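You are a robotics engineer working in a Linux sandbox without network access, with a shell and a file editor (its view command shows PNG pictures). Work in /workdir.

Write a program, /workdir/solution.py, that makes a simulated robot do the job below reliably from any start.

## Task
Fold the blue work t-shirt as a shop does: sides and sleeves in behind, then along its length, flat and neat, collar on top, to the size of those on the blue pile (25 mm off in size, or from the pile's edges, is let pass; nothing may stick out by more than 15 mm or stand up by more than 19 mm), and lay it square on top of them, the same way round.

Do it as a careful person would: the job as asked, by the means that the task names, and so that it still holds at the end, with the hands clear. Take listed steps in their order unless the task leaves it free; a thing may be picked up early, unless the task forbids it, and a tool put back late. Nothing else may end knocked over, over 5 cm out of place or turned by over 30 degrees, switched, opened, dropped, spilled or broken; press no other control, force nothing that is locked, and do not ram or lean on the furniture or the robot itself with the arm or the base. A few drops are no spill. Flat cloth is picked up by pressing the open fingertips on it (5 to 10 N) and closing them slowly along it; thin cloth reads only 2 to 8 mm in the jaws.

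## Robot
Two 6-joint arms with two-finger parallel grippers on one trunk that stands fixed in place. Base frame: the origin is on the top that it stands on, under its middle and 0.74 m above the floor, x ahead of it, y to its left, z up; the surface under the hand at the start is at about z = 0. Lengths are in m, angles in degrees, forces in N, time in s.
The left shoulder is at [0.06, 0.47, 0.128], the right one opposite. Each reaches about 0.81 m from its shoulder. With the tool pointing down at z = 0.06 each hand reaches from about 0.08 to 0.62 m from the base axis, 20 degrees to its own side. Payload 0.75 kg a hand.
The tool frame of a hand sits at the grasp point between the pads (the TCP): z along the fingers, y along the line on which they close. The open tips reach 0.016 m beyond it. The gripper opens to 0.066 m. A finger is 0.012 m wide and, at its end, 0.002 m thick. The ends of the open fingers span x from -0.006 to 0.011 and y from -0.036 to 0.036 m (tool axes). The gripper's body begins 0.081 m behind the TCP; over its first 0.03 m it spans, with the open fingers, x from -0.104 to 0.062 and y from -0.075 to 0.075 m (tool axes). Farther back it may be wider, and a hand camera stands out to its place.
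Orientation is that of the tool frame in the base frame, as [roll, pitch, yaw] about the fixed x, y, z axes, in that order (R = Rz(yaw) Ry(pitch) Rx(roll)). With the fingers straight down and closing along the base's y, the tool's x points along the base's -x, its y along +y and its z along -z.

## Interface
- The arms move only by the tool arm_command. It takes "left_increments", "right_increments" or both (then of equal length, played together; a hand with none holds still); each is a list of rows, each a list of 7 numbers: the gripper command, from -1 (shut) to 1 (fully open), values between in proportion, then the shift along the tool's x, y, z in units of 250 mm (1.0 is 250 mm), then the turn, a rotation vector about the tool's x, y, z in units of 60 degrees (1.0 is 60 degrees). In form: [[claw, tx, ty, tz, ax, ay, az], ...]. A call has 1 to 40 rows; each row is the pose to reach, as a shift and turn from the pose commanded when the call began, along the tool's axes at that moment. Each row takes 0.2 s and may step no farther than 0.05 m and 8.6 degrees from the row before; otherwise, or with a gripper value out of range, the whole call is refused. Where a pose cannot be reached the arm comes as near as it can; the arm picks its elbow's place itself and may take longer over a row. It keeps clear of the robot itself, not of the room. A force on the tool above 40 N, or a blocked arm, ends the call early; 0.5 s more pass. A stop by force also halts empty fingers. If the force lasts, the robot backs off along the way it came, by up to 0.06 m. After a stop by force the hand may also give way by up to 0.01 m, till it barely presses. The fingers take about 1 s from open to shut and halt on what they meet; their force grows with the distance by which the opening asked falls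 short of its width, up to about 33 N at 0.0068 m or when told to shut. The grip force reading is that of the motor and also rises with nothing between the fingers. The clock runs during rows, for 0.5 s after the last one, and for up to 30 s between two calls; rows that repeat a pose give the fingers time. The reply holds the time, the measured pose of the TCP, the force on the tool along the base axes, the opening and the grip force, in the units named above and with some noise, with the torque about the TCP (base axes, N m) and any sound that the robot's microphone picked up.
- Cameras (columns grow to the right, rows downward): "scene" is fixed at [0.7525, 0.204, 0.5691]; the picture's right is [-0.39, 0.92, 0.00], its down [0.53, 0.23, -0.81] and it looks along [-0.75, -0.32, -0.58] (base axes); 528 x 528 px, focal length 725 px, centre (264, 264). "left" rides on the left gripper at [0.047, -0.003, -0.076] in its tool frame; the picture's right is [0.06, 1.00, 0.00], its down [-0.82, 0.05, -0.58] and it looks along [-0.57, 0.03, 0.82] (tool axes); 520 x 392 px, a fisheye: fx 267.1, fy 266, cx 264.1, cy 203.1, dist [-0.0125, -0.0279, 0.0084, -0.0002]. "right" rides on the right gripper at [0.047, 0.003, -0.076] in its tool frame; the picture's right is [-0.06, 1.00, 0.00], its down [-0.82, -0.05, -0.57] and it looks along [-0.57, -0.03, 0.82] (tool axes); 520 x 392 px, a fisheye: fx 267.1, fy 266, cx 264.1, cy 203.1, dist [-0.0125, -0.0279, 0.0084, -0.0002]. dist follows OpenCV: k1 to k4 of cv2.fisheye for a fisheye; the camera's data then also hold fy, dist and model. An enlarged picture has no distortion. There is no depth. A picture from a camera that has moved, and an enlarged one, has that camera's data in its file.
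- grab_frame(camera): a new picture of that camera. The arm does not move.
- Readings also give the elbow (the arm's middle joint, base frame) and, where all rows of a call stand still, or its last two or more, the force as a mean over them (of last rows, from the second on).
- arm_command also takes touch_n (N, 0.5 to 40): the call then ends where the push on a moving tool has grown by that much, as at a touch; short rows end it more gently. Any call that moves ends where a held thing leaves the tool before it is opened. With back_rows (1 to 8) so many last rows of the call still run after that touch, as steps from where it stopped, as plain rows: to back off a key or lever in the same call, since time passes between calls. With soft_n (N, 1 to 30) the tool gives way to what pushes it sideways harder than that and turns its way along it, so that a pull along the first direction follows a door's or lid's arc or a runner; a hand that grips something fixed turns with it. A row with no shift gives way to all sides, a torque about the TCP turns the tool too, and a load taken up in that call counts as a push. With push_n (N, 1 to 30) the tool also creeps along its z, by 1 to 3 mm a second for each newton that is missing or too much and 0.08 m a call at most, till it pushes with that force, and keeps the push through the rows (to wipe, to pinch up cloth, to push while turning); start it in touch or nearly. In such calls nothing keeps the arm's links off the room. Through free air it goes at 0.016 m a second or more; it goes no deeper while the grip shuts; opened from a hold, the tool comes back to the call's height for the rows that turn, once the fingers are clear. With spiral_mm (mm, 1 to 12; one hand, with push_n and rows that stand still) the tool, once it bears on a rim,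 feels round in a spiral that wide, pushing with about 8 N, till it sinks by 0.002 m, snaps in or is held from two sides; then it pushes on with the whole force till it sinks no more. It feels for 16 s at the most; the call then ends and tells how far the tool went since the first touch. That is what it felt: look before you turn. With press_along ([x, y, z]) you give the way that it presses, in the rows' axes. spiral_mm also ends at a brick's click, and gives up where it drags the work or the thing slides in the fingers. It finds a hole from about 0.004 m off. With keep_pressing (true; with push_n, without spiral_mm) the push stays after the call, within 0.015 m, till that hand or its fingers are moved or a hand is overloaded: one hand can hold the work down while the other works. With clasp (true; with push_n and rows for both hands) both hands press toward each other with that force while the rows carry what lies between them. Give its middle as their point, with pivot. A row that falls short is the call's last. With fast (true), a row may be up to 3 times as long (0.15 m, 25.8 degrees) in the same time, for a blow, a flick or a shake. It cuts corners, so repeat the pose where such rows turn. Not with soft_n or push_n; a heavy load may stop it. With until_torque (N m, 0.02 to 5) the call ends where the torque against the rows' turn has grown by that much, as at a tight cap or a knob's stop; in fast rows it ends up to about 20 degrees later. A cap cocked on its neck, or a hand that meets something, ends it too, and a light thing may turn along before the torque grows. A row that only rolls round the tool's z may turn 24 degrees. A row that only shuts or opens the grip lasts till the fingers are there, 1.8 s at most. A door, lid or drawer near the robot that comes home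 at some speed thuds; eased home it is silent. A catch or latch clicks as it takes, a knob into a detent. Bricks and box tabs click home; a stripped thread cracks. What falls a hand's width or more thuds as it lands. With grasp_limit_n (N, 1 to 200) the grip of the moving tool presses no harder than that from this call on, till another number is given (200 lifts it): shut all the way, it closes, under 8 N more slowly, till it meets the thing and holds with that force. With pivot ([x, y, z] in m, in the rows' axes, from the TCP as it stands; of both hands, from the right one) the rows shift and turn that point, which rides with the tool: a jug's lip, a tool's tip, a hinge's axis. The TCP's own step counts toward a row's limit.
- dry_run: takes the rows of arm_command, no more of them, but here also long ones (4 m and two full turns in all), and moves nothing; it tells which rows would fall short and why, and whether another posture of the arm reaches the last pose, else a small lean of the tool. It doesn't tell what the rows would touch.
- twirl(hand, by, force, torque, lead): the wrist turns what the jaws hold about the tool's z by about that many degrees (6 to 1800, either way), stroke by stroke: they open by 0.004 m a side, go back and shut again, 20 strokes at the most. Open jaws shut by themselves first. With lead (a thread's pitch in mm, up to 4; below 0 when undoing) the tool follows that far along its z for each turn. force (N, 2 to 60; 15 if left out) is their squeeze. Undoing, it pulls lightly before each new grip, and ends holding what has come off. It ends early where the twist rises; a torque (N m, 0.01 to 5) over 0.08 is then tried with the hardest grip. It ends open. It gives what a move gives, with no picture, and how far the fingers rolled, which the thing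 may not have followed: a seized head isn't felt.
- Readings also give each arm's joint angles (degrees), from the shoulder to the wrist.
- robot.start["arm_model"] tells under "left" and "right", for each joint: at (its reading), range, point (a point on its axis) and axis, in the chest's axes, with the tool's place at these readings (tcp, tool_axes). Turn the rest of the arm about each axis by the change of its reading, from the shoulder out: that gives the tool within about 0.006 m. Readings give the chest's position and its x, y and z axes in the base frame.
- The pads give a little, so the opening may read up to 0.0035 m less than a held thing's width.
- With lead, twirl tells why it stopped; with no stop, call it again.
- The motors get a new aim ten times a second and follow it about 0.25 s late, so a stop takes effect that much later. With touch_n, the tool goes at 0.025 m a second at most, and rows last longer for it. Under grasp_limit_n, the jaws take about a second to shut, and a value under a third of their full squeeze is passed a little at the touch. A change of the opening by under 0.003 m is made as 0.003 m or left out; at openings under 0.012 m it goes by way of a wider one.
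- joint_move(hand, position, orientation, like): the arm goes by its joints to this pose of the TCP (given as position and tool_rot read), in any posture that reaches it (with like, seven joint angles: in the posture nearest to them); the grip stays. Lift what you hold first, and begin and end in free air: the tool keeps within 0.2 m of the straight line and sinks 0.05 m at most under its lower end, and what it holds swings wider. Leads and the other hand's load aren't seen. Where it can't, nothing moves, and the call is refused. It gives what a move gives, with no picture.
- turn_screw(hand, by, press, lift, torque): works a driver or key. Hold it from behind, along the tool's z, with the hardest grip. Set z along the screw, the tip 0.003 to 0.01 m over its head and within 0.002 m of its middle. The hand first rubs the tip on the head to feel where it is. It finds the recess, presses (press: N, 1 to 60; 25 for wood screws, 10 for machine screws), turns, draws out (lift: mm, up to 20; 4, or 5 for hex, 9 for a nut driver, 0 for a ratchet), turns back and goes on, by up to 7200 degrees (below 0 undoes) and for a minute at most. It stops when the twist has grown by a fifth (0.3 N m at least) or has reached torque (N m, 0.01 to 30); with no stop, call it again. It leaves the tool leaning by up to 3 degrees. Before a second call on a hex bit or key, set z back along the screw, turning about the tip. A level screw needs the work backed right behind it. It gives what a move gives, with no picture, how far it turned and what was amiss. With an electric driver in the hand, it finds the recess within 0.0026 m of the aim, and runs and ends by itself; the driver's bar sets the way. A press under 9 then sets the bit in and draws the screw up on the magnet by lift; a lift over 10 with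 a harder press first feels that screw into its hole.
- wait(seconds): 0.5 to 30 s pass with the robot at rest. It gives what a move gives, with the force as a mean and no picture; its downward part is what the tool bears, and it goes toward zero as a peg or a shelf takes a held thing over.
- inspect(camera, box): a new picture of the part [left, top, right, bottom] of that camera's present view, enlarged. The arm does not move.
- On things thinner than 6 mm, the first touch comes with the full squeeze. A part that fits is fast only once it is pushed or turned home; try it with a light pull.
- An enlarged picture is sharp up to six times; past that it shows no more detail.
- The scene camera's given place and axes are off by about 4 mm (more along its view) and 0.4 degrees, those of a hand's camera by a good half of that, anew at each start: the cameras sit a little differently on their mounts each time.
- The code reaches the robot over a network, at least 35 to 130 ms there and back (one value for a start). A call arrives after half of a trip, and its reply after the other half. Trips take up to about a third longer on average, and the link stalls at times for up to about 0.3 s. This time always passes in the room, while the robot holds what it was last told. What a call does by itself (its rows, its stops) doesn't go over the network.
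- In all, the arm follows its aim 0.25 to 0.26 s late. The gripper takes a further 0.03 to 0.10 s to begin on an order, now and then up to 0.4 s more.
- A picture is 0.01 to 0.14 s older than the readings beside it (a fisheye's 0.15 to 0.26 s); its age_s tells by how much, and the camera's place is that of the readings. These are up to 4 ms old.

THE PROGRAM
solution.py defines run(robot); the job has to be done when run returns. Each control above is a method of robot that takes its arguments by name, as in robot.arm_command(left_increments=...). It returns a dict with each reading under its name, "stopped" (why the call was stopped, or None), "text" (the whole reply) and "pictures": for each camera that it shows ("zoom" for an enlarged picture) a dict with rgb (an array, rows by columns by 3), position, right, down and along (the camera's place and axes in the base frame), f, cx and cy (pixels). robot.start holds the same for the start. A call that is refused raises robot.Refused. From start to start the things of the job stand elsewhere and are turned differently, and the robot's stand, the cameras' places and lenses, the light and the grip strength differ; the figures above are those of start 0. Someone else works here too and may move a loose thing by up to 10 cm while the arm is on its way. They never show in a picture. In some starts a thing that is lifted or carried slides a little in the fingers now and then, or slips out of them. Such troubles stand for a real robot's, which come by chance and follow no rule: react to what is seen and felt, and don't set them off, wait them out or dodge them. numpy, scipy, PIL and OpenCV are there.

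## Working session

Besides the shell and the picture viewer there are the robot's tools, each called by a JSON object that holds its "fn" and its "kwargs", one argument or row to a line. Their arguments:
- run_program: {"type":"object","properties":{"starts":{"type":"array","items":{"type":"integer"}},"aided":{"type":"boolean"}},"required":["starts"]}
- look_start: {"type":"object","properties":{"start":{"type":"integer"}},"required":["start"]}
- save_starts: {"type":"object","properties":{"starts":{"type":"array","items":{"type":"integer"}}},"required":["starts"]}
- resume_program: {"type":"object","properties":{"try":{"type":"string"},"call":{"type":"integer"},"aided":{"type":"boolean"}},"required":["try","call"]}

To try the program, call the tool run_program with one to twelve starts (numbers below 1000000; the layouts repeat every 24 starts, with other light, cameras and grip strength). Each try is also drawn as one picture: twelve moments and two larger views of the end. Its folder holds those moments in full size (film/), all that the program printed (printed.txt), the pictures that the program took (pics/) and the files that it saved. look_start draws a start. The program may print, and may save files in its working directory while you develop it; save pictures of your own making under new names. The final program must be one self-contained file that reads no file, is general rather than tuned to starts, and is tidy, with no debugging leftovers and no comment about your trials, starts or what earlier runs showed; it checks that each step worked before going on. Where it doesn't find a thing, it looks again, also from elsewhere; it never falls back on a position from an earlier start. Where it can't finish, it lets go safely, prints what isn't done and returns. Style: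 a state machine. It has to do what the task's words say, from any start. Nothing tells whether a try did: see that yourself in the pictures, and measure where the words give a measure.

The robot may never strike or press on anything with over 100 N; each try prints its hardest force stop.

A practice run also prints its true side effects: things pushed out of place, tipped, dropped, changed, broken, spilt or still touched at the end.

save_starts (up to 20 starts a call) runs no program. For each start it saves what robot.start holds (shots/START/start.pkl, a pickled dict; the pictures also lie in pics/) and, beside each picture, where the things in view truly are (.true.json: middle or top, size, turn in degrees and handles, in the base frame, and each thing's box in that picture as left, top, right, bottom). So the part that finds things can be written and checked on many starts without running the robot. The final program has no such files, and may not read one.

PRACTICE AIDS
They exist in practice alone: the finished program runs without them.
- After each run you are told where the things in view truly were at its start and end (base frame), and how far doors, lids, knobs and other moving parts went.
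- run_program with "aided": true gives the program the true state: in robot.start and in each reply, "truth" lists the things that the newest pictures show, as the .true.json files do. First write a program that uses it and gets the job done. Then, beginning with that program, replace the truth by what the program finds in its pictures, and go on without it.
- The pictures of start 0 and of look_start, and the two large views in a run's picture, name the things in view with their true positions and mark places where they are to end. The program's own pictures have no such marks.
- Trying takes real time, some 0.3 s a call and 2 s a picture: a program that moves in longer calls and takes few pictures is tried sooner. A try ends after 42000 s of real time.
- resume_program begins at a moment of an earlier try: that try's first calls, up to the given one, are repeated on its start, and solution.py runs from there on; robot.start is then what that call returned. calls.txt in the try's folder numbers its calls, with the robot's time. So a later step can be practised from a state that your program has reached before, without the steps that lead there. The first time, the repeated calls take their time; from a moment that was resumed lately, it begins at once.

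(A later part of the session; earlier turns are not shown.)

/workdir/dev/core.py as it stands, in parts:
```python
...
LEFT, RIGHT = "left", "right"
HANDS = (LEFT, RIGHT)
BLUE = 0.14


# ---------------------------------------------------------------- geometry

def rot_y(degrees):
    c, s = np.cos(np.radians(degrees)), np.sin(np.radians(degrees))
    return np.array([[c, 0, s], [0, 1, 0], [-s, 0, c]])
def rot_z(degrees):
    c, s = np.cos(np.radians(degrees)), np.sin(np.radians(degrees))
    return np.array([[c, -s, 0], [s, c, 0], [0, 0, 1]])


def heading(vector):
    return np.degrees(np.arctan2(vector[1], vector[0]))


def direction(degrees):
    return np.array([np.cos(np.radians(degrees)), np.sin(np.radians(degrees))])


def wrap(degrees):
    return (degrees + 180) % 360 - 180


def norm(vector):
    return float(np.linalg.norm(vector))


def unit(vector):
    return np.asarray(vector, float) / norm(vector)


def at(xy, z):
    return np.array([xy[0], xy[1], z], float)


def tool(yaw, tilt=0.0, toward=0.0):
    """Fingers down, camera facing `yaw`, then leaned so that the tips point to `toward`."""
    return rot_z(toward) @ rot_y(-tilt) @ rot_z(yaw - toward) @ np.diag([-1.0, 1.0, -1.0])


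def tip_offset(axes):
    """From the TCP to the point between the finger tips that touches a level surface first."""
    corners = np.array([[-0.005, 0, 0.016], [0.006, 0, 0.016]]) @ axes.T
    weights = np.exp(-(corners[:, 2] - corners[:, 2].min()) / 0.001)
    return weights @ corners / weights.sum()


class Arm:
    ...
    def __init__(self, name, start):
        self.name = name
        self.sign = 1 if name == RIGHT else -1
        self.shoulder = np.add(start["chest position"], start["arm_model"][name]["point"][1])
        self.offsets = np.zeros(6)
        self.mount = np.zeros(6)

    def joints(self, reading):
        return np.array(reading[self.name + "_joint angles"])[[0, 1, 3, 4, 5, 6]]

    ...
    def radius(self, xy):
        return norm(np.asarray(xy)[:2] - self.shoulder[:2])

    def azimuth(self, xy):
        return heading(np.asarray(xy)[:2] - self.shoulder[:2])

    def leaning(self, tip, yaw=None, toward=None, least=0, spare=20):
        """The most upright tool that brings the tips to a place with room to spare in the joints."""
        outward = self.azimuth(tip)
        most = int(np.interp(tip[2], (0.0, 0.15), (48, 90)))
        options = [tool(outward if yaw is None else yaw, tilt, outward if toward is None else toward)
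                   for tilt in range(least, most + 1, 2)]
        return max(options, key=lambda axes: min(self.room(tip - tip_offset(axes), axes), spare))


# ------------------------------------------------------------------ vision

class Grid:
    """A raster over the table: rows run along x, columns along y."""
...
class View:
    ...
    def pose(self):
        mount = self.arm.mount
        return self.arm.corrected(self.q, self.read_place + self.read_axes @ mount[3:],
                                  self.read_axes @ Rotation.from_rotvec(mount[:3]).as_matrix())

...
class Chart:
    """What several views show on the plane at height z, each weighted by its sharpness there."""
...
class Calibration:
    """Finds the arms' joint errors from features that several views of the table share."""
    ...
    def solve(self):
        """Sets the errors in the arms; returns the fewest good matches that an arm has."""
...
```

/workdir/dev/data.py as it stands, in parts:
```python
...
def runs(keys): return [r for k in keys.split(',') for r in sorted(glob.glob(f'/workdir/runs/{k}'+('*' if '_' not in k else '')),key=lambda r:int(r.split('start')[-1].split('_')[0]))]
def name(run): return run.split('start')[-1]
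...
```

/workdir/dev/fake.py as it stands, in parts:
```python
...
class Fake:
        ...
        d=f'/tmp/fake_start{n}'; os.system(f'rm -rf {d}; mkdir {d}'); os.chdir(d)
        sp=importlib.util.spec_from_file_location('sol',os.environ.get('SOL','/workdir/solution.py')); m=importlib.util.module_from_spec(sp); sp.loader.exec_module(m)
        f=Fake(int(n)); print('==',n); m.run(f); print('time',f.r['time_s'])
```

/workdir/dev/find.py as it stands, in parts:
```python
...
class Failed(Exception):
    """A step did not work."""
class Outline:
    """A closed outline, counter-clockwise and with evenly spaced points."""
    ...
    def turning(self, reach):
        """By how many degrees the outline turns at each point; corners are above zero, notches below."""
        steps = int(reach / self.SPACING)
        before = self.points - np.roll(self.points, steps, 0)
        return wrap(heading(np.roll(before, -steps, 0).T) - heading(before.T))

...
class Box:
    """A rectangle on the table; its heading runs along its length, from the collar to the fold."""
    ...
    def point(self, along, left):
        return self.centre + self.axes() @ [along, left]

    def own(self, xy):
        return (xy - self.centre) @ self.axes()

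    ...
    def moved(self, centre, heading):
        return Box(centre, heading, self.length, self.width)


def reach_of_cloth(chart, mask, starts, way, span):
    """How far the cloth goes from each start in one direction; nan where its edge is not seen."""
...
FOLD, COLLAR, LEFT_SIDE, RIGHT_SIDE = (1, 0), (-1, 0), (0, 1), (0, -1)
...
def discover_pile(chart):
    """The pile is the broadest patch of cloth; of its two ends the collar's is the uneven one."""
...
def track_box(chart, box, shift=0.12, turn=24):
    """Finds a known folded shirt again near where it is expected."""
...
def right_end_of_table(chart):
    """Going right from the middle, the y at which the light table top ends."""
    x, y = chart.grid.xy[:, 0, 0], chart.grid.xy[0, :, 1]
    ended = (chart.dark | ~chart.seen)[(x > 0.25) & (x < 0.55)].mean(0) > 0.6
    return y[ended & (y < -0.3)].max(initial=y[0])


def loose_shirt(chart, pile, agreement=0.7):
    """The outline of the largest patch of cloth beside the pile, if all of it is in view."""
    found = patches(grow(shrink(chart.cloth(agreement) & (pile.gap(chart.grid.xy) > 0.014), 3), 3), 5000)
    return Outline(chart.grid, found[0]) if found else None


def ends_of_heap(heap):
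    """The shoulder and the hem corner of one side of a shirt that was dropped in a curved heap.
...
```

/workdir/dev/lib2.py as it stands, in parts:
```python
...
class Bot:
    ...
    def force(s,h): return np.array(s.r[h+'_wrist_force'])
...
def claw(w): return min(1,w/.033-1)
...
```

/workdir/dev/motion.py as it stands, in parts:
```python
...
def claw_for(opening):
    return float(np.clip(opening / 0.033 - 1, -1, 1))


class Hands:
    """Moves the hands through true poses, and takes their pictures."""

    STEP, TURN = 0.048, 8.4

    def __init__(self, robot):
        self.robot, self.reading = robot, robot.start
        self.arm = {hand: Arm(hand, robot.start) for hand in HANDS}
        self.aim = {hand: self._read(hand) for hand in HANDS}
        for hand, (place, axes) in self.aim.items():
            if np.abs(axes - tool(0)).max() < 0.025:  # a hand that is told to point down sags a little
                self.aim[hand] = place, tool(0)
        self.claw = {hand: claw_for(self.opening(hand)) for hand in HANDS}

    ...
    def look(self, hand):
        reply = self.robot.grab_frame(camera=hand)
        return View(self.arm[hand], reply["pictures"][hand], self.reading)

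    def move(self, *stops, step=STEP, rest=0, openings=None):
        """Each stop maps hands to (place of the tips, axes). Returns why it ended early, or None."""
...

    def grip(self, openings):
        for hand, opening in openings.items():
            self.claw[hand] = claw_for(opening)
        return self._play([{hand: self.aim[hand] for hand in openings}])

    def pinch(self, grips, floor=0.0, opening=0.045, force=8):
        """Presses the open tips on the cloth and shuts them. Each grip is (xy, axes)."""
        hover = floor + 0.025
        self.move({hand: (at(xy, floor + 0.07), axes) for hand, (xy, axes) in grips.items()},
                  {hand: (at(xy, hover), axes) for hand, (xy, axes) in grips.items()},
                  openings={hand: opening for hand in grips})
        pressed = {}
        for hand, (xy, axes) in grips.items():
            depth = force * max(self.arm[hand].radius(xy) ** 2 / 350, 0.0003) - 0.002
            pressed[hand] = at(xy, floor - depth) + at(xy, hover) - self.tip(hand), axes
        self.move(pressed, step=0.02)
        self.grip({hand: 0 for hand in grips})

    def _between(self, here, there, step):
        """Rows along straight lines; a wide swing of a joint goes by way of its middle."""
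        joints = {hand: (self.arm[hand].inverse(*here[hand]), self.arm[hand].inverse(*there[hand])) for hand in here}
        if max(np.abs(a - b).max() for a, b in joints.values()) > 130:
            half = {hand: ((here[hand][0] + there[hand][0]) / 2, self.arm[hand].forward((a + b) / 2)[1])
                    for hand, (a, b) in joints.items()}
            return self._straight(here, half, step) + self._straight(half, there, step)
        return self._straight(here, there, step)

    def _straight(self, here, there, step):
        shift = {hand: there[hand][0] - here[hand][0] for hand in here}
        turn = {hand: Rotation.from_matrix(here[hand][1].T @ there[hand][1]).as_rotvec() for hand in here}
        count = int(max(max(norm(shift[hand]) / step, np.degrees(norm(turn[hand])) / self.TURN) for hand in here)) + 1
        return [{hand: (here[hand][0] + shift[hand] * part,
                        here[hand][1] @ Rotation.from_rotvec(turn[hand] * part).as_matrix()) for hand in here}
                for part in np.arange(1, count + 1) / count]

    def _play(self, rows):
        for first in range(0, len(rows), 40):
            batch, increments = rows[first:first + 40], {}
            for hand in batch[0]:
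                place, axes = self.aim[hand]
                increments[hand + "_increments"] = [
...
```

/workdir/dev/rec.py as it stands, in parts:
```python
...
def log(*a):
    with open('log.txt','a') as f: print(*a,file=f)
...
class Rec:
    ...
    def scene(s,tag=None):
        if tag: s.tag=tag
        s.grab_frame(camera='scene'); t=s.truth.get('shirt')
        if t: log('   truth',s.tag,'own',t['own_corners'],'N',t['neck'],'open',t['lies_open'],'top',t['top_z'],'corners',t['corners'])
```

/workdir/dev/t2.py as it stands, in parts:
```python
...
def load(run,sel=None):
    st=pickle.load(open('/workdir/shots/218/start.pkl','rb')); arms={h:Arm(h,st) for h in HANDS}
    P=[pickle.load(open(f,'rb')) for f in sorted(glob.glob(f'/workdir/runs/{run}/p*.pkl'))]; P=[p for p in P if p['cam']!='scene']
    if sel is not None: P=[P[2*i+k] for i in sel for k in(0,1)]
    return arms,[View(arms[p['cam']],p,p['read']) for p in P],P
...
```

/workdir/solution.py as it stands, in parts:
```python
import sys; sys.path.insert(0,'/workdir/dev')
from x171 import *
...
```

View /workdir/viz/s.png

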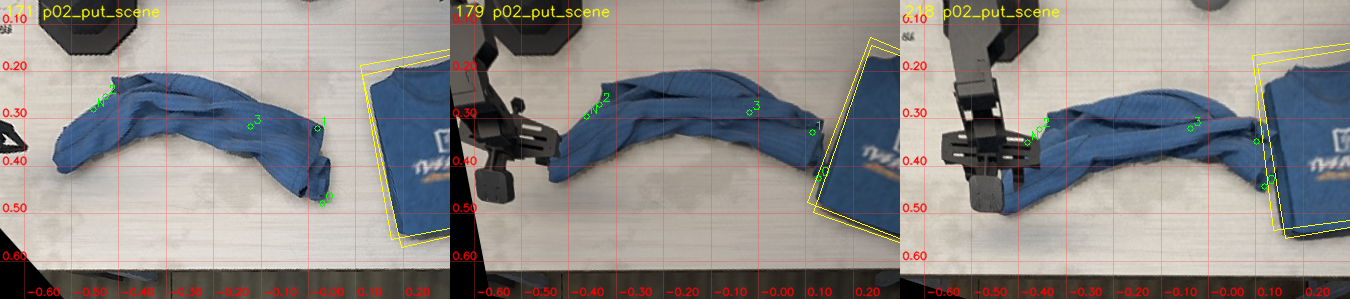

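```bash
cd /workdir; cat >> dev/find.py <<'E'


def nearest_corner(outline, point, within):
    corners = outline.points[outline.corners(45)]
    distances = np.linalg.norm(corners - point, axis=1)
    return corners[distances.argmin()] if (distances < within).any() else None


class FlatShirt:
    """A shirt that lies face up across the table, hem to the left, with its far half spread."""

    def __init__(self, outline):
        self.outline, points = outline, outline.points
        self.corner = int((points @ direction(45)).argmax())
        hem = self.walk(self.corner, 0.02, 0.2)
        self.down = direction(heading(hem[-1] - hem[0]) - 90)
        self.hem_bow = np.ptp(hem @ self.down)
        side = np.roll(np.arange(len(points)), -self.corner - 1)[::-1]
        from_hem = (points[self.corner] - points) @ self.down
        peaks = side[(from_hem == maximum_filter1d(from_hem, 31, mode="wrap"))[side]
                     & (outline.turning(0.02)[side] > 20)
                     & (np.linalg.norm(points[side] - points[self.corner], axis=1) > 0.92 * NECK_TO_CORNER)]
        self.neck = int(peaks[0]) if len(peaks) else None

    def walk(self, start, first, last):
        """The outline's points between two distances from one of them, counter-clockwise."""
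        steps = np.arange(round(first / Outline.SPACING), round(last / Outline.SPACING) + 1)
        return self.outline.points[(start + steps) % len(self.outline.points)]

    def is_spread(self):
        return (self.neck is not None and self.hem_bow < 0.025 and abs(heading(self.down) - 90) < 30
                and norm(self.outline.points[self.neck] - self.outline.points[self.corner]) < 1.06 * NECK_TO_CORNER)

    def fold_line(self, width):
        """Where the far side's fold meets the shoulder and the hem."""
        shoulder = self.walk(self.neck, 0, 1.1 * (width / 2 - NECK_WIDTH / 2))[-1]
        return shoulder, self.walk(self.corner, 0, HEM_WIDTH / 2 - width / 2)[-1]


def find_strip(chart, pile):
    """The part beside the pile of a shirt with its sides folded in, as a box that starts at the collar."""
    outline = loose_shirt(chart, pile)
    if outline is None:
        return None
    top = outline.points[:, 1].min()
    levels = np.linspace(top + 0.07, min(top + 0.42, pile.corners()[:, 1].min() - 0.03), 40)
    middle = np.column_stack([np.full(40, np.median(outline.cells[:, 0])), levels])
    far, near = (reach_of_cloth(chart, outline.mask, middle, [way, 0], 0.25) for way in (1, -1))
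    seen = ~np.isnan(far + near)
    if seen.sum() < 30:
        return None
    line = np.polyfit(levels[seen], (middle[:, 0] + (far - near) / 2)[seen], 1)
    down, origin = unit([line[0], 1]), np.array([np.polyval(line, top), top])
    along = (outline.points - origin) @ down
    return Box(origin + down * (along.min() + pile.length / 2), heading(down), pile.length,
               float(np.median((far + near)[seen]) * down[1]))
E
python - <<'E'
s=open('/workdir/dev/core.py').read()
s=s.replace("BLUE = 0.14\n","""BLUE = 0.14

# The work t-shirt, lying flat.
NECK_WIDTH, HEM_WIDTH = 0.15, 0.46
NECK_TO_CORNER, SHOULDER_TO_CORNER = 0.69, 0.605
PILE_HEIGHT = 0.039
""")
open('/workdir/dev/core.py','w').write(s)
E
cat > dev/job.py <<'E'
from motion import *


# ----------------------------------------------------------------- looking

def area(x_range, y_range):
    return Grid(x_range, y_range, 0.025).xy.reshape(-1, 2)


def around(points, margin):
    return area(*zip(np.min(points, 0) - margin, np.max(points, 0) + margin))


class Scout:
    """Looks at parts of the table with the hand cameras."""

    SURVEY = ((0.27, 0.38, 0.33, 20, 0), (0.38, 0.22, 0.27, 75, 0), (0.24, 0.20, 0.32, -15, 0),
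              (0.26, 0.22, 0.18, -50, 24), (0.42, 0.18, 0.20, -125, 0), (0.32, 0.23, 0.40, -100, 0),
              (0.44, 0.40, 0.26, -85, 0), (0.48, 0.40, 0.17, -150, 0), (0.32, 0.40, 0.40, -55, 0),
              (0.46, 0.40, 0.24, 100, 0))

    def __init__(self, hands):
        self.hands = hands
        self.y_range = -0.45, 0.45

    def survey(self, higher):
        """Views of the whole table from many postures of both arms."""
        views = []
        for x, y, z, yaw, lean in self.SURVEY:
            self.hands.move({hand: arm.reaching((x, -arm.sign * y, z + higher), -arm.sign * yaw, least=lean)
                             for hand, arm in self.hands.arm.items()}, rest=1, openings=dict.fromkeys(HANDS, OPEN))
            views += [self.hands.look(hand) for hand in HANDS]
        return views

    def scan(self, points, height=0.27):
        """Views, from as few stands as will do, that show all the points from nearly above."""
        stands = [(hand, at(xy, height), yaw) for hand, arm in self.hands.arm.items()
                  for xy in Grid((0.22, 0.53), (-0.6, 0.61), 0.06).xy.reshape(-1, 2) for yaw in (-90, -45, 0, 45, 90)
                  if self.y_range[0] < xy[1] < self.y_range[1] and xy[1] * arm.sign < 0.1 and arm.radius(xy) > 0.25
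                  and arm.room(at(xy, height + 0.016), tool(yaw)) > 8]
        shown = np.array([self._shows(tip, yaw, points) for _, tip, yaw in stands])
        views, unseen = [], shown.any(0)
        while unseen.any():
            effort = [1 + norm(tip - self.hands.tip(hand))
                      + abs(wrap(yaw - heading(-self.hands.pose(hand)[1][:, 0]))) / 300 for hand, tip, yaw in stands]
            best = int(((shown & unseen).sum(1) / effort).argmax())
            hand, tip, yaw = stands[best]
            self.hands.make_way(hand, [tip])
            self.hands.move({hand: (tip, tool(yaw))}, rest=1, openings={hand: OPEN})
            views.append(self.hands.look(hand))
            unseen &= ~shown[best]
        return views

    @staticmethod
    def _shows(tip, yaw, points):
        ahead, aside = ((points - tip[:2] + 0.047 * direction(yaw)) @ rot_z(yaw)[:2, :2]).T / (tip[2] + 0.07)
        return (ahead > -0.06) & (ahead < 0.44) & (np.abs(aside) < 0.75)

    def find(self, what, finder, points):
        """Runs a finder on views of the points; looks again from other heights and more widely."""
        for height, margin in ((0.27, 0), (0.32, 0.08), (0.22, 0.2)):
            found = finder(self.scan(around(points, margin) if margin else points, height))
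            if found is not None:
                return found
        raise Failed(f"{what} was not found")


# --------------------------------------------------------------------- job

class Job:
    """The state machine. Each state does one step, checks it and returns the next state."""

    def __init__(self, robot):
        self.hands = Hands(robot)
        self.arm = self.hands.arm
        self.scout = Scout(self.hands)
        self.pile = self.home = self.table_end = None
        self.shoulder = self.corner = self.heap = self.flat = self.strip = None

    def run(self):
        state, visits = self.survey, {}
        try:
            while state is not None:
                visits[state] = visits.get(state, 0) + 1
                if visits[state] > 4:
                    raise Failed(f"the step '{state.__name__}' did not work")
                note(self, state.__name__)
                state = state()
        except Failed as failure:
            print("Not done:", failure)
            self.hands.let_go()
        self.hands.park(*HANDS)

    # States

    def survey(self):
        views = []
        for higher in (0.0, 0.03):
            views += self.scout.survey(higher)
            if Calibration(list(self.arm.values()), views).solve() >= 80:
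                break
        self.pile = discover_pile(Chart(views, 0.028))
        if self.pile is None:
            return self.survey
        chart = Chart(views, 0.004)
        self.table_end = right_end_of_table(chart)
        self.scout.y_range = self.table_end + 0.12, max(self.pile.centre[1] + 0.05, 0.45)
        if not self.read_heap(chart):
            self.scout.find("the shirt", lambda views: self.read_heap(Chart(views, 0.004)),
                            area((0.15, 0.62), (self.table_end, self.pile.centre[1])))
        note(self, "pile", vars(self.pile), self.table_end)
        return self.slide_heap if self.arm[LEFT].radius(self.corner) > 0.73 else self.spread

    def slide_heap(self):
        """The right hand slides the heap's broad end to where the left one can reach its corner."""
        way = unit(self.arm[LEFT].shoulder[:2] - self.corner)
        shift = way * (self.arm[LEFT].radius(self.corner) - 0.68)
        start = self.corner + 0.05 * unit(way + self.heap.inward(self.corner))
        self.hands.make_way(RIGHT, [start, start + shift])
        self.hands.slide(RIGHT, start, start + shift)
        self.find_ends(self.shoulder + shift / 4, self.corner + shift)
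        return self.slide_heap if self.arm[LEFT].radius(self.corner) > 0.74 else self.spread

    def spread(self):
        """Hangs the shirt from a shoulder and the hem corner below it, and lays it down face up."""
        inward = self.heap.inward(self.shoulder)
        shoulder = self.shoulder + 0.012 * inward
        corner = self.corner + 0.019 * self.heap.inward(self.corner)
        if not self.hands.pinch({LEFT: (corner, self.arm[LEFT].reaching(at(corner, 0), spare=26)[1]),
                                 RIGHT: (shoulder, self.arm[RIGHT].reaching(at(shoulder, 0), heading(-inward))[1])},
                                opening=0.05):
            self.find_ends(self.shoulder, self.corner)
            return self.spread
        hem_y = max(-0.01, self.table_end + 0.035 + SHOULDER_TO_CORNER)
        top_y = hem_y - SHOULDER_TO_CORNER

        def stop(left, right):
            return {LEFT: self.arm[LEFT].reaching(left), RIGHT: self.arm[RIGHT].reaching(right)}

        self.hands.carry(stop((0.40, (corner[1] + hem_y) / 2, 0.235), (0.43, (shoulder[1] + top_y + 0.06) / 2, 0.235)),
                         stop((0.42, hem_y, 0.525), (0.45, top_y, 0.525)), rest=2)
        note(self, "up")
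        self.hands.carry(stop((0.52, hem_y, 0.465), (0.52, top_y, 0.465)),
                         stop((0.40, hem_y, 0.315), (0.42, top_y, 0.315)),
                         stop((0.17, hem_y, 0.065), (0.21, top_y, 0.045)), step=0.04)
        self.hands.grip(dict.fromkeys(HANDS, 0.046))
        self.hands.move(stop((0.18, hem_y + 0.02, 0.15), (0.23, top_y - 0.02, 0.15)),
                        stop((0.25, hem_y + 0.05, 0.27), (0.30, top_y + 0.1, 0.27)))
        self.find_flat(area((0.2, 0.62), (top_y - 0.1, hem_y + 0.05)))
        return self.fetch_pile

    def fetch_pile(self):
        """Pushes the pile to where both hands can reach over it."""
        self.find_pile()
        self.home = self.home or self.pile
        turn = float(np.clip(self.pile.heading, -6, 0))
        reach = np.ptp(self.pile.moved((0, 0), turn).corners()[:, 1]) / 2
        y = max(0.025, self.flat.outline.points[:, 1].max() + 0.012) + reach
        self.push_pile(self.pile.moved((np.interp(y, (0.17, 0.24), (0.33, 0.31)), y), turn), (0.02, 0.015, 6))
        self.find_flat(around(self.flat.outline.points, 0.03))
        return self.fold_sides

    def fold_sides(self):
        """Hangs the shirt along the far side's fold, then lays it back and forth so the near side goes under."""
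        width = self.pile.width + 0.006
        shoulder, hem = self.flat.fold_line(width)
        down = unit(hem - shoulder)
        shoulder, hem, yaw = shoulder + 0.015 * down, hem - 0.015 * down, heading(down)
        note(self, "side", shoulder, hem)
        if not self.hands.pinch({LEFT: (hem, self.arm[LEFT].reaching(at(hem, 0), yaw - 180, yaw - 180, spare=26)[1]),
                                 RIGHT: (shoulder, tool(yaw))}, opening=0.045):
            self.find_flat(around(self.flat.outline.points, 0.03))
            return self.fold_sides
        span = norm((self.hands.tip(LEFT) - self.hands.tip(RIGHT))[:2]) + 0.022
        hem_y, near = 0.225, 0.18

        def stop(x, z, left_x=0.0, left_z=0.0, y=hem_y, slack=0.0):
            return {LEFT: self.arm[LEFT].reaching((x + left_x, y, z + left_z), -90),
                    RIGHT: self.arm[RIGHT].reaching((x, y - span + slack, z), 90)}

        self.hands.carry(stop(0.46, 0.11, y=hem[1] + 0.01, slack=0.02), stop(0.38, 0.35, y=hem[1] + 0.03, slack=0.01),
                         stop(0.37, 0.52, y=hem[1] + 0.08), stop(0.37, 0.51), rest=2)
        note(self, "hang2")
        self.hands.carry(stop(0.37, 0.475, 0, 0.02), stop(near, width + 0.02, 0.01, 0.015), step=0.03, rest=2)
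        self.hands.carry(stop(near + 0.155, 0.165, 0, 0.025), stop(near + 0.3, 0.012, -0.01, 0.04), step=0.03, rest=2)
        self.hands.carry(stop(near + 0.3, 0.012, -0.01, 0.04, hem_y - 0.01, 0.02))
        self.hands.grip(dict.fromkeys(HANDS, 0.03))
        self.hands.move(stop(near + 0.31, 0.12, -0.01, 0.04), stop(near + 0.25, 0.25))
        self.find_strip(area((0.15, 0.55), (hem_y - span - 0.08, self.pile.corners()[:, 1].max() + 0.04)))
        return self.fold_and_lay

    def fold_and_lay(self):
        """Hangs the strip along the fold across it, and lays it on the pile from the collar on."""
        length, half = self.pile.length + 0.015, self.strip.width / 2 - 0.055
        along, across = length - self.strip.length / 2, self.strip.heading + 90
        near, far = self.strip.point(along, half), self.strip.point(along, -half)
        note(self, "strip", vars(self.strip), vars(self.pile), near, far)
        self.hands.move({LEFT: (at(near + [0, 0.05], 0.14), tool(across - 180, 26, across - 180)),
                         RIGHT: (at(far - [0, 0.1], 0.14), tool(across))})
        if not self.hands.pinch({LEFT: (near, tool(across - 180, 26, across - 180)), RIGHT: (far, tool(across))},
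                                floor=0.004, opening=OPEN, force=11):
            self.find_strip(around(np.r_[self.strip.corners(), self.pile.corners()], 0.04))
            return self.fold_and_lay
        half = norm((self.hands.tip(LEFT) - self.hands.tip(RIGHT))[:2]) / 2 + 0.002

        def stop(middle, z, line):
            offset = half * direction(line)
            return {LEFT: self.arm[LEFT].reaching(at(middle + offset, z), line - 180, least=26),
                    RIGHT: self.arm[RIGHT].reaching(at(middle - offset, z), line, above=PILE_HEIGHT)}

        def over_pile(before_fold, z):
            return stop(self.pile.point(self.pile.length / 2 - before_fold, 0), PILE_HEIGHT + z, self.pile.heading + 90)

        middle = (near + far) / 2
        self.hands.carry(stop(middle, 0.10, across), stop(middle + [-0.02, 0.02], 0.25, across - 5), step=0.04)
        self.hands.carry(stop(np.array([0.28, -0.05]), 0.40, 160), stop(np.array([0.23, -0.02]), 0.42, 90),
                         over_pile(0.32, 0.38), rest=2)
        note(self, "hang3")
        self.hands.carry(over_pile(0.335, 0.355), over_pile(0.33, 0.335), over_pile(0.18, 0.18), step=0.03, rest=2)
        note(self, "half")
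        self.hands.carry(over_pile(0.022, 0.02), over_pile(0.017, 0.008), step=0.03, rest=2)
        note(self, "down3")
        self.hands.grip(dict.fromkeys(HANDS, 0.02))
        self.hands.move(over_pile(-0.008, 0.05), over_pile(-0.008, 0.1), step=0.03)
        self.hands.move(over_pile(0.1, 0.23))
        self.hands.park(*HANDS)
        note(self, "laid")
        self.find_pile()
        return self.return_pile

    def return_pile(self):
        self.push_pile(self.home, (0.018, 0.018, 10))
        note(self, "end")
        return None

    # Finding things again

    def read_heap(self, chart):
        self.heap = loose_shirt(chart, self.pile)
        ends = self.heap and ends_of_heap(self.heap)
        if ends:
            self.shoulder, self.corner = ends
        return ends

    def find_ends(self, shoulder, corner):
        def finder(views):
            heap = loose_shirt(Chart(views, 0.004), self.pile)
            ends = heap and [nearest_corner(heap, point, 0.06) for point in (shoulder, corner)]
            return (heap, *ends) if ends and all(end is not None for end in ends) else None

        points = around(np.r_[self.heap.points, [shoulder, corner]], 0.05)
        self.heap, self.shoulder, self.corner = self.scout.find("the shirt's shoulder or corner", finder, points)

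    def find_flat(self, points):
        def finder(views):
            outline = loose_shirt(Chart(views, 0.003), self.pile)
            flat = outline and FlatShirt(outline)
            return flat if flat and flat.is_spread() else None

        self.flat = self.scout.find("a spread shirt", finder, points)

    def find_strip(self, points):
        def finder(views):
            self.pile = track_box(Chart(views, 0.028), self.pile) or self.pile
            return find_strip(Chart(views, 0.005), self.pile)

        self.strip = self.scout.find("the shirt with its sides folded in", finder, points)

    def find_pile(self):
        self.pile = self.scout.find("the pile", lambda views: track_box(Chart(views, 0.028), self.pile),
                                    around(self.pile.corners(), 0.04))

    def push_pile(self, goal, tolerance):
        for _ in range(7):
            note(self, "push", self.pile.centre, self.pile.heading, goal.centre, goal.heading)
            error = np.r_[goal.centre - self.pile.centre, goal.heading - self.pile.heading]
            if (np.abs(error) < tolerance).all():
                return
            push = Push(self.pile, goal, self.arm[LEFT].shoulder[:2])
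            note(self, "plan", push.side, push.offset, push.end.centre, push.end.heading)
            self.hands.push(push)
            self.pile = push.end
            self.find_pile()
        raise Failed("the pile could not be pushed into place")


def run(robot):
    Job(robot).run()
E
python - <<'E'
s=open('/workdir/dev/core.py').read()
old=s[s.index("    def leaning"):s.index("# ------------------------------------------------------------------ vision")]
new='''    def reaching(self, tip, yaw=None, toward=None, least=0, spare=20, above=0.0):
        """The tips' place and the most upright tool that gets there with room to spare in the joints."""
        tip = np.array(tip, float)
        outward = self.azimuth(tip)
        most = int(np.interp(tip[2], (0.0, 0.15), (48, 90)))
        options = [tool(outward if yaw is None else yaw, tilt, outward if toward is None else toward)
                   for tilt in range(least, most + 1, 2)]
        return tip, max(options, key=lambda axes: min(self.room(tip - tip_offset(axes), axes), spare))


'''
s=s.replace(old,new).replace("BLUE = 0.14\n","BLUE = 0.14\nOPEN = 0.066\n")
open('/workdir/dev/core.py','w').write(s)
s=open('/workdir/dev/motion.py').read()
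old=s[s.index("    def grip("):s.index("    def _between")]
new='''    def grip(self, openings):
        for hand, opening in openings.items():
            self.claw[hand] = claw_for(opening)
        return self._play([{hand: self.aim[hand] for hand in openings}])

    def holds(self, hand):
        return self.claw[hand] < -0.95 and self.opening(hand) > 0.0012

    def park(self, *hands):
        self.move({hand: (self.PARKED * [1, -self.arm[hand].sign, 1], tool(0)) for hand in hands})

    def make_way(self, hand, places):
        """Parks the other hand if it is near any of the places."""
        other = LEFT if hand == RIGHT else RIGHT
        if min(self.arm[hand].sign * (self.tip(other)[1] - place[1]) for place in places) < 0.3:
            self.park(other)

    def rise(self, *hands, by=0.12):
        self.move({hand: self.arm[hand].reaching(self.tip(hand) + [0, 0, by], heading(self.pose(hand)[1][:, 1]) - 90)
                   for hand in hands})

    def let_go(self):
        holding = [hand for hand in HANDS if self.holds(hand)]
        if holding:
            self.grip(dict.fromkeys(holding, OPEN))
        self.rise(*HANDS)

    def hover(self, spots, floor, opening):
        """Brings the tips over their spots, each (xy, axes); returns how far they rest from there."""
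        self.move(*({hand: (at(xy, floor + height), axes) for hand, (xy, axes) in spots.items()}
                    for height in (0.11, 0.07, 0.025)), openings=dict.fromkeys(spots, opening))
        return {hand: self.tip(hand) - at(xy, floor + 0.025) for hand, (xy, _) in spots.items()}

    def give(self, hand, xy, force):
        """How far below a surface the tips must be sent to press on it with a force."""
        return force * max(self.arm[hand].radius(xy) ** 2 / 350, 0.0003) - 0.002

    def pinch(self, grips, floor=0.0, opening=0.045, force=8):
        """Presses the open tips on the cloth and shuts them; lets go again unless all hands hold."""
        off = self.hover(grips, floor, opening)
        self.move({hand: (at(xy, floor - self.give(hand, xy, force)) - off[hand], axes)
                   for hand, (xy, axes) in grips.items()}, step=0.02)
        self.grip(dict.fromkeys(grips, 0))
        if all(self.holds(hand) for hand in grips):
            return True
        self.grip(dict.fromkeys(grips, 0.03))
        self.rise(*grips, by=0.2)
        return False

    def carry(self, *stops, **how):
        stopped = self.move(*stops, **how)
        if stopped or not all(self.holds(hand) for hand in stops[0]):
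            raise Failed(f"the shirt was lost from a hand ({stopped})")

    def slide(self, hand, start, end):
        """Presses on cloth and slides it over the table."""
        yaw = heading(end - start)
        axes = max((self.arm[hand].reaching(at(xy, 0), yaw, yaw)[1] for xy in (start, end)), key=lambda axes: axes[2, 2])
        off = self.hover({hand: (start, axes)}, 0.006, 0.04)[hand]
        self.move(*({hand: (at(xy, 0.006 - self.give(hand, xy, 5)) - off, axes)} for xy in (start, end)), step=0.02)
        self.move({hand: (at(end, 0.07), axes)})
        self.rise(hand, by=0.18)

    def push(self, push):
        """Pushes a box low on its side with the open finger tips of the hand that reaches it best."""
        least = 0 if push.side == LEFT_SIDE else 22
        ways = {hand: [arm.reaching(at(xy, 0.009), yaw, yaw, least) for xy, yaw in push.path()]
                for hand, arm in self.arm.items()}
        hand = max(HANDS, key=lambda hand: min(self.arm[hand].room(tip - tip_offset(axes), axes)
                                               for tip, axes in ways[hand]))
        way = ways[hand]
        self.make_way(hand, [tip for tip, _ in way])
        off = self.hover({hand: (way[0][0][:2], way[0][1])}, 0.009, OPEN)[hand]
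        self.move(*({hand: (tip - off, axes)} for tip, axes in way), step=0.016, rest=1)
        tip, axes = way[-1]
        self.move({hand: (tip - at(0.02 * direction(push.path()[-1][1]), -0.005), axes)},
                  {hand: (tip - at(0.02 * direction(push.path()[-1][1]), -0.09), axes)})
        self.rise(hand, by=0.16)

'''
s=s.replace(old,new).replace("    STEP, TURN = 0.048, 8.4\n","    STEP, TURN = 0.048, 8.4\n    PARKED = np.array([0.32, 0.42, 0.3])\n")
s=s.replace('''class Hands:''','''class Push:
    """One push that takes a flat box toward a goal: the side, the place on it and where the box ends."""

    GYRATION = 0.03

    def __init__(self, box, goal, keep_from):
        self.box = box
        error, half = box.own(goal.centre), np.array([box.length, box.width]) / 2
        self.side = min((FOLD, COLLAR, LEFT_SIDE, RIGHT_SIDE), key=lambda side: error @ side)
        inward = -np.array(self.side)
        tangent = np.array([-inward[1], inward[0]])
        slant = np.clip(wrap(heading(error) - heading(inward)), -25, 25)
        way = direction(heading(inward) + slant)
        length = np.clip(error @ way, 0.015, 0.17)
        depth, room = abs(half @ inward), abs(half @ tangent) - 0.055
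        offsets = np.linspace(-room, room, 41)
        contacts = offsets[:, None] * tangent - (depth + 0.008) * inward
        arms = -(offsets + depth * np.tan(np.radians(slant))) * np.cos(np.radians(slant))
        turns = np.degrees(arms * length / self.GYRATION)
        cramped = np.linalg.norm(box.centre + contacts @ box.axes().T - keep_from, axis=1) < 0.23
        best = (np.abs(turns - wrap(goal.heading - box.heading)) + 100 * cramped).argmin()
        self.offset, self.contact, self.inward = offsets[best], contacts[best], inward
        self.end = box.moved(box.point(*(way * length)), box.heading + turns[best])

    def path(self):
        """Places and headings of the finger tips, from just outside the box on."""
        return [(box.point(*(self.contact - before * self.inward)), box.heading + heading(self.inward))
                for box, before in ((self.box, 0.022), (self.box, 0), (self.end, 0))]


class Hands:''')
open('/workdir/dev/motion.py','w').write(s)
E
cat > dev/build.py <<'E'
"""python dev/build.py [dev] -> solution.py"""
import re,sys
dev=len(sys.argv)>1
parts=[open(f'/workdir/dev/{n}.py').read() for n in('core','find','motion','job')]
s=parts[0]+''.join('\n\n'+re.sub(r'^from \w+ import \*\n+','',p) for p in parts[1:])
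if dev: s+='\n\n'+open('/workdir/dev/devtail.py').read()
else: s=re.sub(r'^ *note\(self.*\n','',s,flags=re.M)
open('/workdir/solution.py','w').write(s); print(len(s.split('\n')),'lines')
E
cat > dev/devtail.py <<'E'
import sys; sys.path.insert(0,'/workdir/dev')
from rec import *
def note(job,tag,*a):
    r=job.hands.robot; r.tag=tag.replace('_','')
    log('##',tag,*[{k:np.round(v,3) for k,v in x.items()} if isinstance(x,dict) else np.round(x,3) for x in a])
    if tag in('up','hang2','hang3','half','down3','laid','end','fetch_pile','fold_and_lay','spread','push') and 'fake' not in os.getcwd():
        r.scene()
        if tag in('push','laid','end'): log('   slabs',*[(r.truth[k]['centre'],r.truth[k]['yaw']) for k in('top','low') if k in r.truth])
    pickle.dump(({k:v for k,v in vars(job).items() if k in('table_end','shoulder','corner')},{k:vars(v) for k,v in vars(job).items() if type(v).__name__=='Box'},job.hands.aim,job.hands.claw,{h:(a.offsets,a.mount) for h,a in job.arm.items()},job.scout.y_range),open(f's{r.n:03d}_{tag}.pk','wb'))
def run(robot):
    robot=Rec(robot); job=Job(robot); robot.hands=job.hands; job.run()
E
sed -i "s/if t: log('   truth',s.tag.*/if t: log('   truth',s.tag,'own',t['own_corners'],'N',t['neck'],'open',t['lies_open'],'top',t['top_z'],'corners',t['corners'])/" dev/rec.py
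python dev/build.py dev; cat dev/kin.py | head -47 | grep -n "def " 
```

```text
1093 lines
4:def Rx(a): return Rot.from_euler('x',a,degrees=True).as_matrix()
5:def Ry(a): return Rot.from_euler('y',a,degrees=True).as_matrix()
6:def Rz(a): return Rot.from_euler('z',a,degrees=True).as_matrix()
10:def shoulder(h): return np.array([.06,.47*SIDE[h],.128])
11:def fk(h,q):
17:def ik(h,p,R):
29:def margin(h,p,R):
34:def tool(yaw=0,tilt=0,toward=0):
37:def azim(h,p):
```

```bash
cd /workdir; cat > dev/mkworld.py <<'E'
import sys; sys.path.insert(0,'/workdir/dev')
from data import *
W={}
for r in runs('017,018'):
    V,T=views(r,'survey'); B=discover_pile(Chart(V,.028)); C0=Chart(V,.004); O=loose_shirt(C0,B)
    W[int(name(r))]=(vars(B),O.points,right_end_of_table(C0))
pickle.dump(W,open('/workdir/dev/worlds.pk','wb'))
E
python dev/mkworld.py
cat > dev/fake2.py <<'E'
"""kinematic dry run with synthetic charts: python dev/fake2.py layouts"""
import sys,os,pickle,importlib.util,cv2,collections; sys.path.insert(0,'/workdir/dev')
import numpy as np
from fake import Fake
from kin import *
W=pickle.load(open('/workdir/dev/worlds.pk','rb'))
def go(n):
    d=f'/tmp/fake_start{n}'; os.system(f'rm -rf {d}; mkdir {d}'); os.chdir(d)
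    sp=importlib.util.spec_from_file_location('sol','/workdir/solution.py'); m=importlib.util.module_from_spec(sp); sp.loader.exec_module(m)
    w={'pile':m.Box(**W[n][0]),'shirt':W[n][1],'tag':''}; end=W[n][2]; Real=m.Chart
    class Chart(Real):
        def __init__(s,views,z,grid=Real.GRID):
            s.grid=G=grid; M=np.zeros(G.xy.shape[:2],np.uint8); B=w['pile']; L,H=B.length/2,B.width/2
            pile=np.array([B.point(*p) for p in((L,H),(L,-H),(-L+.03,-H),(-L,-.075),(-L+.015,0),(-L,.075),(-L+.03,H))])
            for P in(pile,w['shirt']):
                if P is not None: cv2.fillPoly(M,[np.rint((np.array(P)-G.origin)/G.cell)[:,::-1].astype(np.int32)],1)
            s.share=M*1.; s.seen=M<9; s.dark=G.xy[...,1]<end
    m.Chart=Chart; m.Calibration.solve=lambda s:999; m.Hands.look=lambda s,h:w.__setitem__('looks',w.get('looks',0)+1)
    note=m.note
    def hook(job,tag,*a):
        w['tag']=tag
        if tag=='slide_heap': w['shirt']=w['shirt']+(lambda s:s)(m.unit(job.arm['left'].shoulder[:2]-job.corner)*(job.arm['left'].radius(job.corner)-.68))*np.clip((w['shirt'][:,1:]-job.shoulder[1])/.2,.25,1)
        if tag=='up': y=max(-.01,end+.64); w['shirt']=np.array([(.57,0),(.55,-.58),(.36,-.67),(.29,-.645),(.18,-.64),(.17,0)])+[0,y]
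        if tag=='plan': w['pile']=w['pile'].moved(a[2],a[3])
        if tag=='hang2': w['shirt']=np.array([(.49,.24),(.49,-.41),(.42,-.446),(.35,-.43),(.28,-.446),(.21,-.41),(.21,.24)])
        if tag=='hang3': w['shirt']=None
        note(job,tag,*a)
    m.note=hook
    f=Fake(218); out=[]; import builtins,fake
    fake.print=lambda *a:out.append(w['tag']+' '+' '.join(map(str,a)))
    cmd=f.arm_command
    f.arm_command=lambda **k:dict(cmd(**k),text='')
    m.run(f); print('==',n,'time',f.r['time_s'],'calls',f.n,'looks',w['looks'],'pushes',open('log.txt').read().count('## plan'))
    for o in out[:int(os.environ.get('N',6))]: print('   ',o)
for n in sys.argv[1:]: go(int(n))
E
time python dev/fake2.py 0 2 5 11 17 2>&1 | cut -c1-200
```

```text
== 0 time 242.4 calls 118 looks 80 pushes 4
    plan   call 101 margin left -99 [0.29  0.017 0.134]
== 2 time 272.2 calls 122 looks 84 pushes 2
== 5 time 285.8 calls 139 looks 91 pushes 6
    plan   call 125 jump left [-17.  19.  53.  -0. 109.  28.] [-16.  34.  28.  -0. 119.  29.] [0.52 0.6  0.28]
    plan   call 136 jump left [-17.  18.  54.  -0. 108. -17.] [-16.  34.  28.  -0. 119. -16.] [0.52 0.6  0.28]
== 11 time 261.0 calls 120 looks 86 pushes 2
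== 17 time 275.0 calls 123 looks 85 pushes 2
real	0m22.312s
user	0m22.137s
sys	0m0.226s
```

```bash
cd /workdir; python - <<'E'
s=open('/workdir/dev/motion.py').read()
s=s.replace('''min(self.arm[hand].room(tip - tip_offset(axes), axes)
                                               for tip, axes in ways[hand]))''','''min(self.arm[hand].room(tip + [0, 0, up] - tip_offset(axes), axes)
                                               for tip, axes in ways[hand] for up in (0, 0.11)))''')
open('/workdir/dev/motion.py','w').write(s)
s=open('/workdir/dev/job.py').read()
s=s.replace("tool(yaw)) > 8]","tool(yaw)) > 11]")
open('/workdir/dev/job.py','w').write(s)
E
python dev/build.py dev; python dev/fake2.py 0 1 3 4 7 9 12 14 22 23 2>&1 | cut -c1-200; grep -A0 "## p" /tmp/fake_start4/log.txt
```

```text
1093 lines
== 0 time 255.8 calls 124 looks 84 pushes 4
== 1 time 304.4 calls 139 looks 92 pushes 4
    slide_heap   call 11 margin right -4.6 [ 0.485 -0.084  0.126]
    slide_heap   call 12 margin right -2.4 [ 0.504 -0.074  0.02 ]
    slide_heap   call 13 margin right -4.6 [ 0.453 -0.022  0.086]
== 3 time 262.2 calls 117 looks 80 pushes 2
    plan   call 106 margin right -3.5 [0.417 0.141 0.023]
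    plan   call 107 margin right -5.4 [0.42  0.125 0.114]
== 4 time 253.0 calls 117 looks 78 pushes 4
== 7 time 243.6 calls 110 looks 77 pushes 2
== 9 time 249.2 calls 119 looks 80 pushes 4
== 12 time 279.6 calls 129 looks 89 pushes 4
== 14 time 256.0 calls 115 looks 78 pushes 2
== 22 time 272.4 calls 130 looks 86 pushes 5
== 23 time 268.6 calls 122 looks 84 pushes 2
    slide_heap   call 11 margin right -1.7 [ 0.487 -0.088  0.133]
## pile {'centre': array([0.381, 0.566]), 'heading': np.float64(4.867), 'length': np.float64(0.358), 'width': np.float64(0.286)} -0.568
--
## push [0.38  0.566] 4.801 [0.313 0.229] 0.0
## plan [0 1] 0.056 [0.347 0.4  ] 0.219
--
## push [0.348 0.4  ] -0.024 [0.313 0.229] 0.0
## plan [0 1] 0.031 [0.314 0.233] -0.749
--
## push [0.314 0.234] -0.878 [0.313 0.229] 0.0
--
## push [0.314 0.234] -0.909 [0.38  0.566] 4.801
## plan [ 0 -1] 0.006 [0.347 0.401] 5.524
--
## push [0.348 0.401] 5.589 [0.38  0.566] 4.801
## plan [ 0 -1] 0.043 [0.38  0.566] 5.4
--
## push [0.381 0.566] 5.4 [0.38  0.566] 4.801
```

```bash
cd /workdir; python - <<'E'
s=open('/workdir/dev/motion.py').read()
s=s.replace('''        yaw = heading(end - start)
        axes = max((self.arm[hand].reaching(at(xy, 0), yaw, yaw)[1] for xy in (start, end)), key=lambda axes: axes[2, 2])
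''','''        axes = self.arm[hand].reaching(at(max(start, end, key=self.arm[hand].radius), 0), spare=26)[1]
''')
s=s.replace("def __init__(self, box, goal, keep_from):","def __init__(self, box, goal, keep_from, longest):").replace("0.015, 0.17)","0.015, longest)")
old=s[s.index("    def push(self"):s.index("        self.make_way(hand, [tip for")]
new='''    def push(self, box, goal):
        """Pushes a box low on its side with the open finger tips of the hand that reaches it best."""
        for longest in (0.17, 0.13, 0.09, 0.05):
            push = Push(box, goal, self.arm[LEFT].shoulder[:2], longest)
            least = 0 if push.side == LEFT_SIDE else 22
            ways = {hand: [arm.reaching(at(xy, 0.009), yaw, yaw, least) for xy, yaw in push.path()]
                    for hand, arm in self.arm.items()}
            room = {hand: min(self.arm[hand].room(tip + [0, 0, up] - tip_offset(axes), axes)
                              for tip, axes in ways[hand] for up in (0, 0.11)) for hand in HANDS}
            hand = max(HANDS, key=room.get)
            if room[hand] > 4:
                break
        way = ways[hand]
'''
s=s.replace(old,new).replace('''        self.rise(hand, by=0.16)
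''','''        self.rise(hand, by=0.16)
        return push
''')
open('/workdir/dev/motion.py','w').write(s)
s=open('/workdir/dev/job.py').read()
old=s[s.index("            push = Push(self.pile"):s.index("            self.pile = push.end")]
new='''            push = self.hands.push(self.pile, goal)
            note(self, "plan", push.side, push.offset, push.end.centre, push.end.heading)
'''
s=s.replace(old,new)
open('/workdir/dev/job.py','w').write(s)
E
python dev/build.py dev; python dev/fake2.py 1 3 5 6 8 10 13 17 19 21 23 2>&1 | cut -c1-200
```

```text
1097 lines
== 1 time 301.0 calls 139 looks 92 pushes 4
== 3 time 297.2 calls 133 looks 90 pushes 3
    push   call 108 margin right -2.8 [0.482 0.076 0.023]
    push   call 109 margin right -3.9 [0.484 0.059 0.112]
== 5 time 291.0 calls 141 looks 95 pushes 6
== 6 time 270.8 calls 124 looks 84 pushes 4
    push   call 61 margin right -2.3 [ 0.318 -0.365  0.287]
    push   call 61 jump right [  26.  -13.   93.    0.  101. -170.] [ 22. -14.  94.   0. 101. 177.] [ 0.32 -0.37  0.29]
== 8 time 260.6 calls 122 looks 81 pushes 4
== 10 time 264.2 calls 124 looks 84 pushes 4
== 13 time 255.2 calls 113 looks 76 pushes 2
== 17 time 273.2 calls 123 looks 85 pushes 2
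== 19 time 280.8 calls 128 looks 88 pushes 4
== 21 time 310.2 calls 149 looks 97 pushes 6
== 23 time 269.2 calls 124 looks 86 pushes 2
```

```bash
cd /workdir; grep -n "## p\|^\[6[01]" /tmp/fake_start6/log.txt | cut -c1-150; grep "## p" /tmp/fake_start21/log.txt;  grep "## p" /tmp/fake_start5/log.txt
```

```text
12:## pile {'centre': array([0.375, 0.456]), 'heading': np.float64(8.627), 'length': np.float64(0.348), 'width': np.float64(0.277)} -0.666
44:## push [0.375 0.456] 8.661 [0.33  0.163] 0.0
49:## plan [0 1] 0.071 [0.349 0.288] 0.022
53:## push [0.349 0.288] 0.022 [0.33  0.163] 0.0
58:## plan [0 1] 0.024 [0.33  0.163] -0.665
63:## push [0.331 0.163] -0.798 [0.33  0.163] 0.0
70:[60 t=132.0 real=2] push R[ 0.279 -0.059  0.288] F[0 0 0] w0.0660 
71:[61 t=137.2 real=2] push R[ 0.339 -0.54   0.286] F[0 0 0] w0.0660 
122:## push [0.331 0.163] -0.876 [0.375 0.456] 8.661
128:## plan [ 0 -1] -0.018 [0.351 0.292] 8.078
136:## push [0.351 0.292] 7.945 [0.375 0.456] 8.661
141:## plan [ 0 -1] 0.036 [0.375 0.456] 9.352
148:## push [0.375 0.455] 9.538 [0.375 0.456] 8.661
## pile {'centre': array([0.4  , 0.547]), 'heading': np.float64(6.667), 'length': np.float64(0.356), 'width': np.float64(0.283)} -0.622
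## push [0.4   0.547] 6.684 [0.329 0.174] 0.0
## plan [0 1] 0.068 [0.368 0.38 ] -0.484
## push [0.369 0.38 ] -0.94 [0.329 0.174] 0.0
## plan [0 1] 0.025 [0.337 0.213] -0.824
## push [0.337 0.213] -0.824 [0.329 0.174] 0.0
## plan [0 1] 0.018 [0.329 0.174] -0.173
## push [0.33  0.175] -0.947 [0.329 0.174] 0.0
## push [0.33  0.174] -0.947 [0.4   0.547] 6.684
## plan [ 0 -1] -0.006 [0.354 0.302] 6.468
## push [0.354 0.302] 6.305 [0.4   0.547] 6.684
## plan [ 0 -1] 0.043 [0.385 0.469] 6.414
## push [0.386 0.469] 6.675 [0.4   0.547] 6.684
## plan [ 0 -1] 0.043 [0.4   0.547] 6.693
## push [0.401 0.547] 6.775 [0.4   0.547] 6.684
## pile {'centre': array([0.38 , 0.602]), 'heading': np.float64(5.832), 'length': np.float64(0.359), 'width': np.float64(0.291)} -0.568
## push [0.381 0.602] 5.762 [0.312 0.232] 0.0
## plan [0 1] 0.062 [0.35  0.434] -0.434
## push [0.351 0.434] -0.884 [0.312 0.232] 0.0
## plan [0 1] 0.025 [0.319 0.267] -0.746
## push [0.32  0.267] -0.876 [0.312 0.232] 0.0
## plan [0 1] 0.012 [0.312 0.232] 0.13
## push [0.314 0.232] 0.084 [0.312 0.232] 0.0
## push [0.314 0.232] 0.305 [0.381 0.602] 5.762
## plan [ 0 -1] 0.012 [0.344 0.399] 4.973
## push [0.346 0.398] 5.038 [0.381 0.602] 5.762
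## plan [ 0 -1] 0.037 [0.375 0.566] 5.409
## push [0.375 0.566] 5.409 [0.381 0.602] 5.762
## plan [ 0 -1] 0.031 [0.381 0.602] 5.829
## push [0.381 0.602] 5.959 [0.381 0.602] 5.762
```

```bash
cd /workdir; python - <<'E'
s=open('/workdir/dev/motion.py').read()
s=s.replace("if max(np.abs(a - b).max() for a, b in joints.values()) > 130:","if any(np.abs(a - b).max() > 130 or np.trace(here[hand][1].T @ there[hand][1]) < -0.3\n               for hand, (a, b) in joints.items()):")
s=s.replace("keep_from, longest):","keep_from, share):").replace("0.015, longest)","0.015, 0.19 * share)").replace("abs(half @ tangent) - 0.055","(abs(half @ tangent) - 0.055) * share")
s=s.replace("for longest in (0.17, 0.13, 0.09, 0.05):","for share in (1.0, 0.8, 0.6, 0.4, 0.25):").replace("shoulder[:2], longest)","shoulder[:2], share)")
open('/workdir/dev/motion.py','w').write(s)
s=open('/workdir/dev/job.py').read()
s=s.replace("self.push_pile(self.home, (0.018, 0.018, 10))","turn = np.clip(self.pile.heading, self.home.heading - 6, self.home.heading + 6)\n        self.push_pile(self.home.moved(self.home.centre, turn), (0.018, 0.018, 6))")
open('/workdir/dev/job.py','w').write(s)
E
python dev/build.py dev; python dev/fake2.py 3 6 5 2 7 11 2>&1 | cut -c1-200
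```

```text
1099 lines
== 3 time 261.4 calls 117 looks 80 pushes 2
== 6 time 273.2 calls 124 looks 84 pushes 4
== 5 time 274.0 calls 130 looks 86 pushes 5
== 2 time 270.8 calls 121 looks 83 pushes 2
== 7 time 243.6 calls 109 looks 76 pushes 2
== 11 time 255.6 calls 116 looks 82 pushes 2
```

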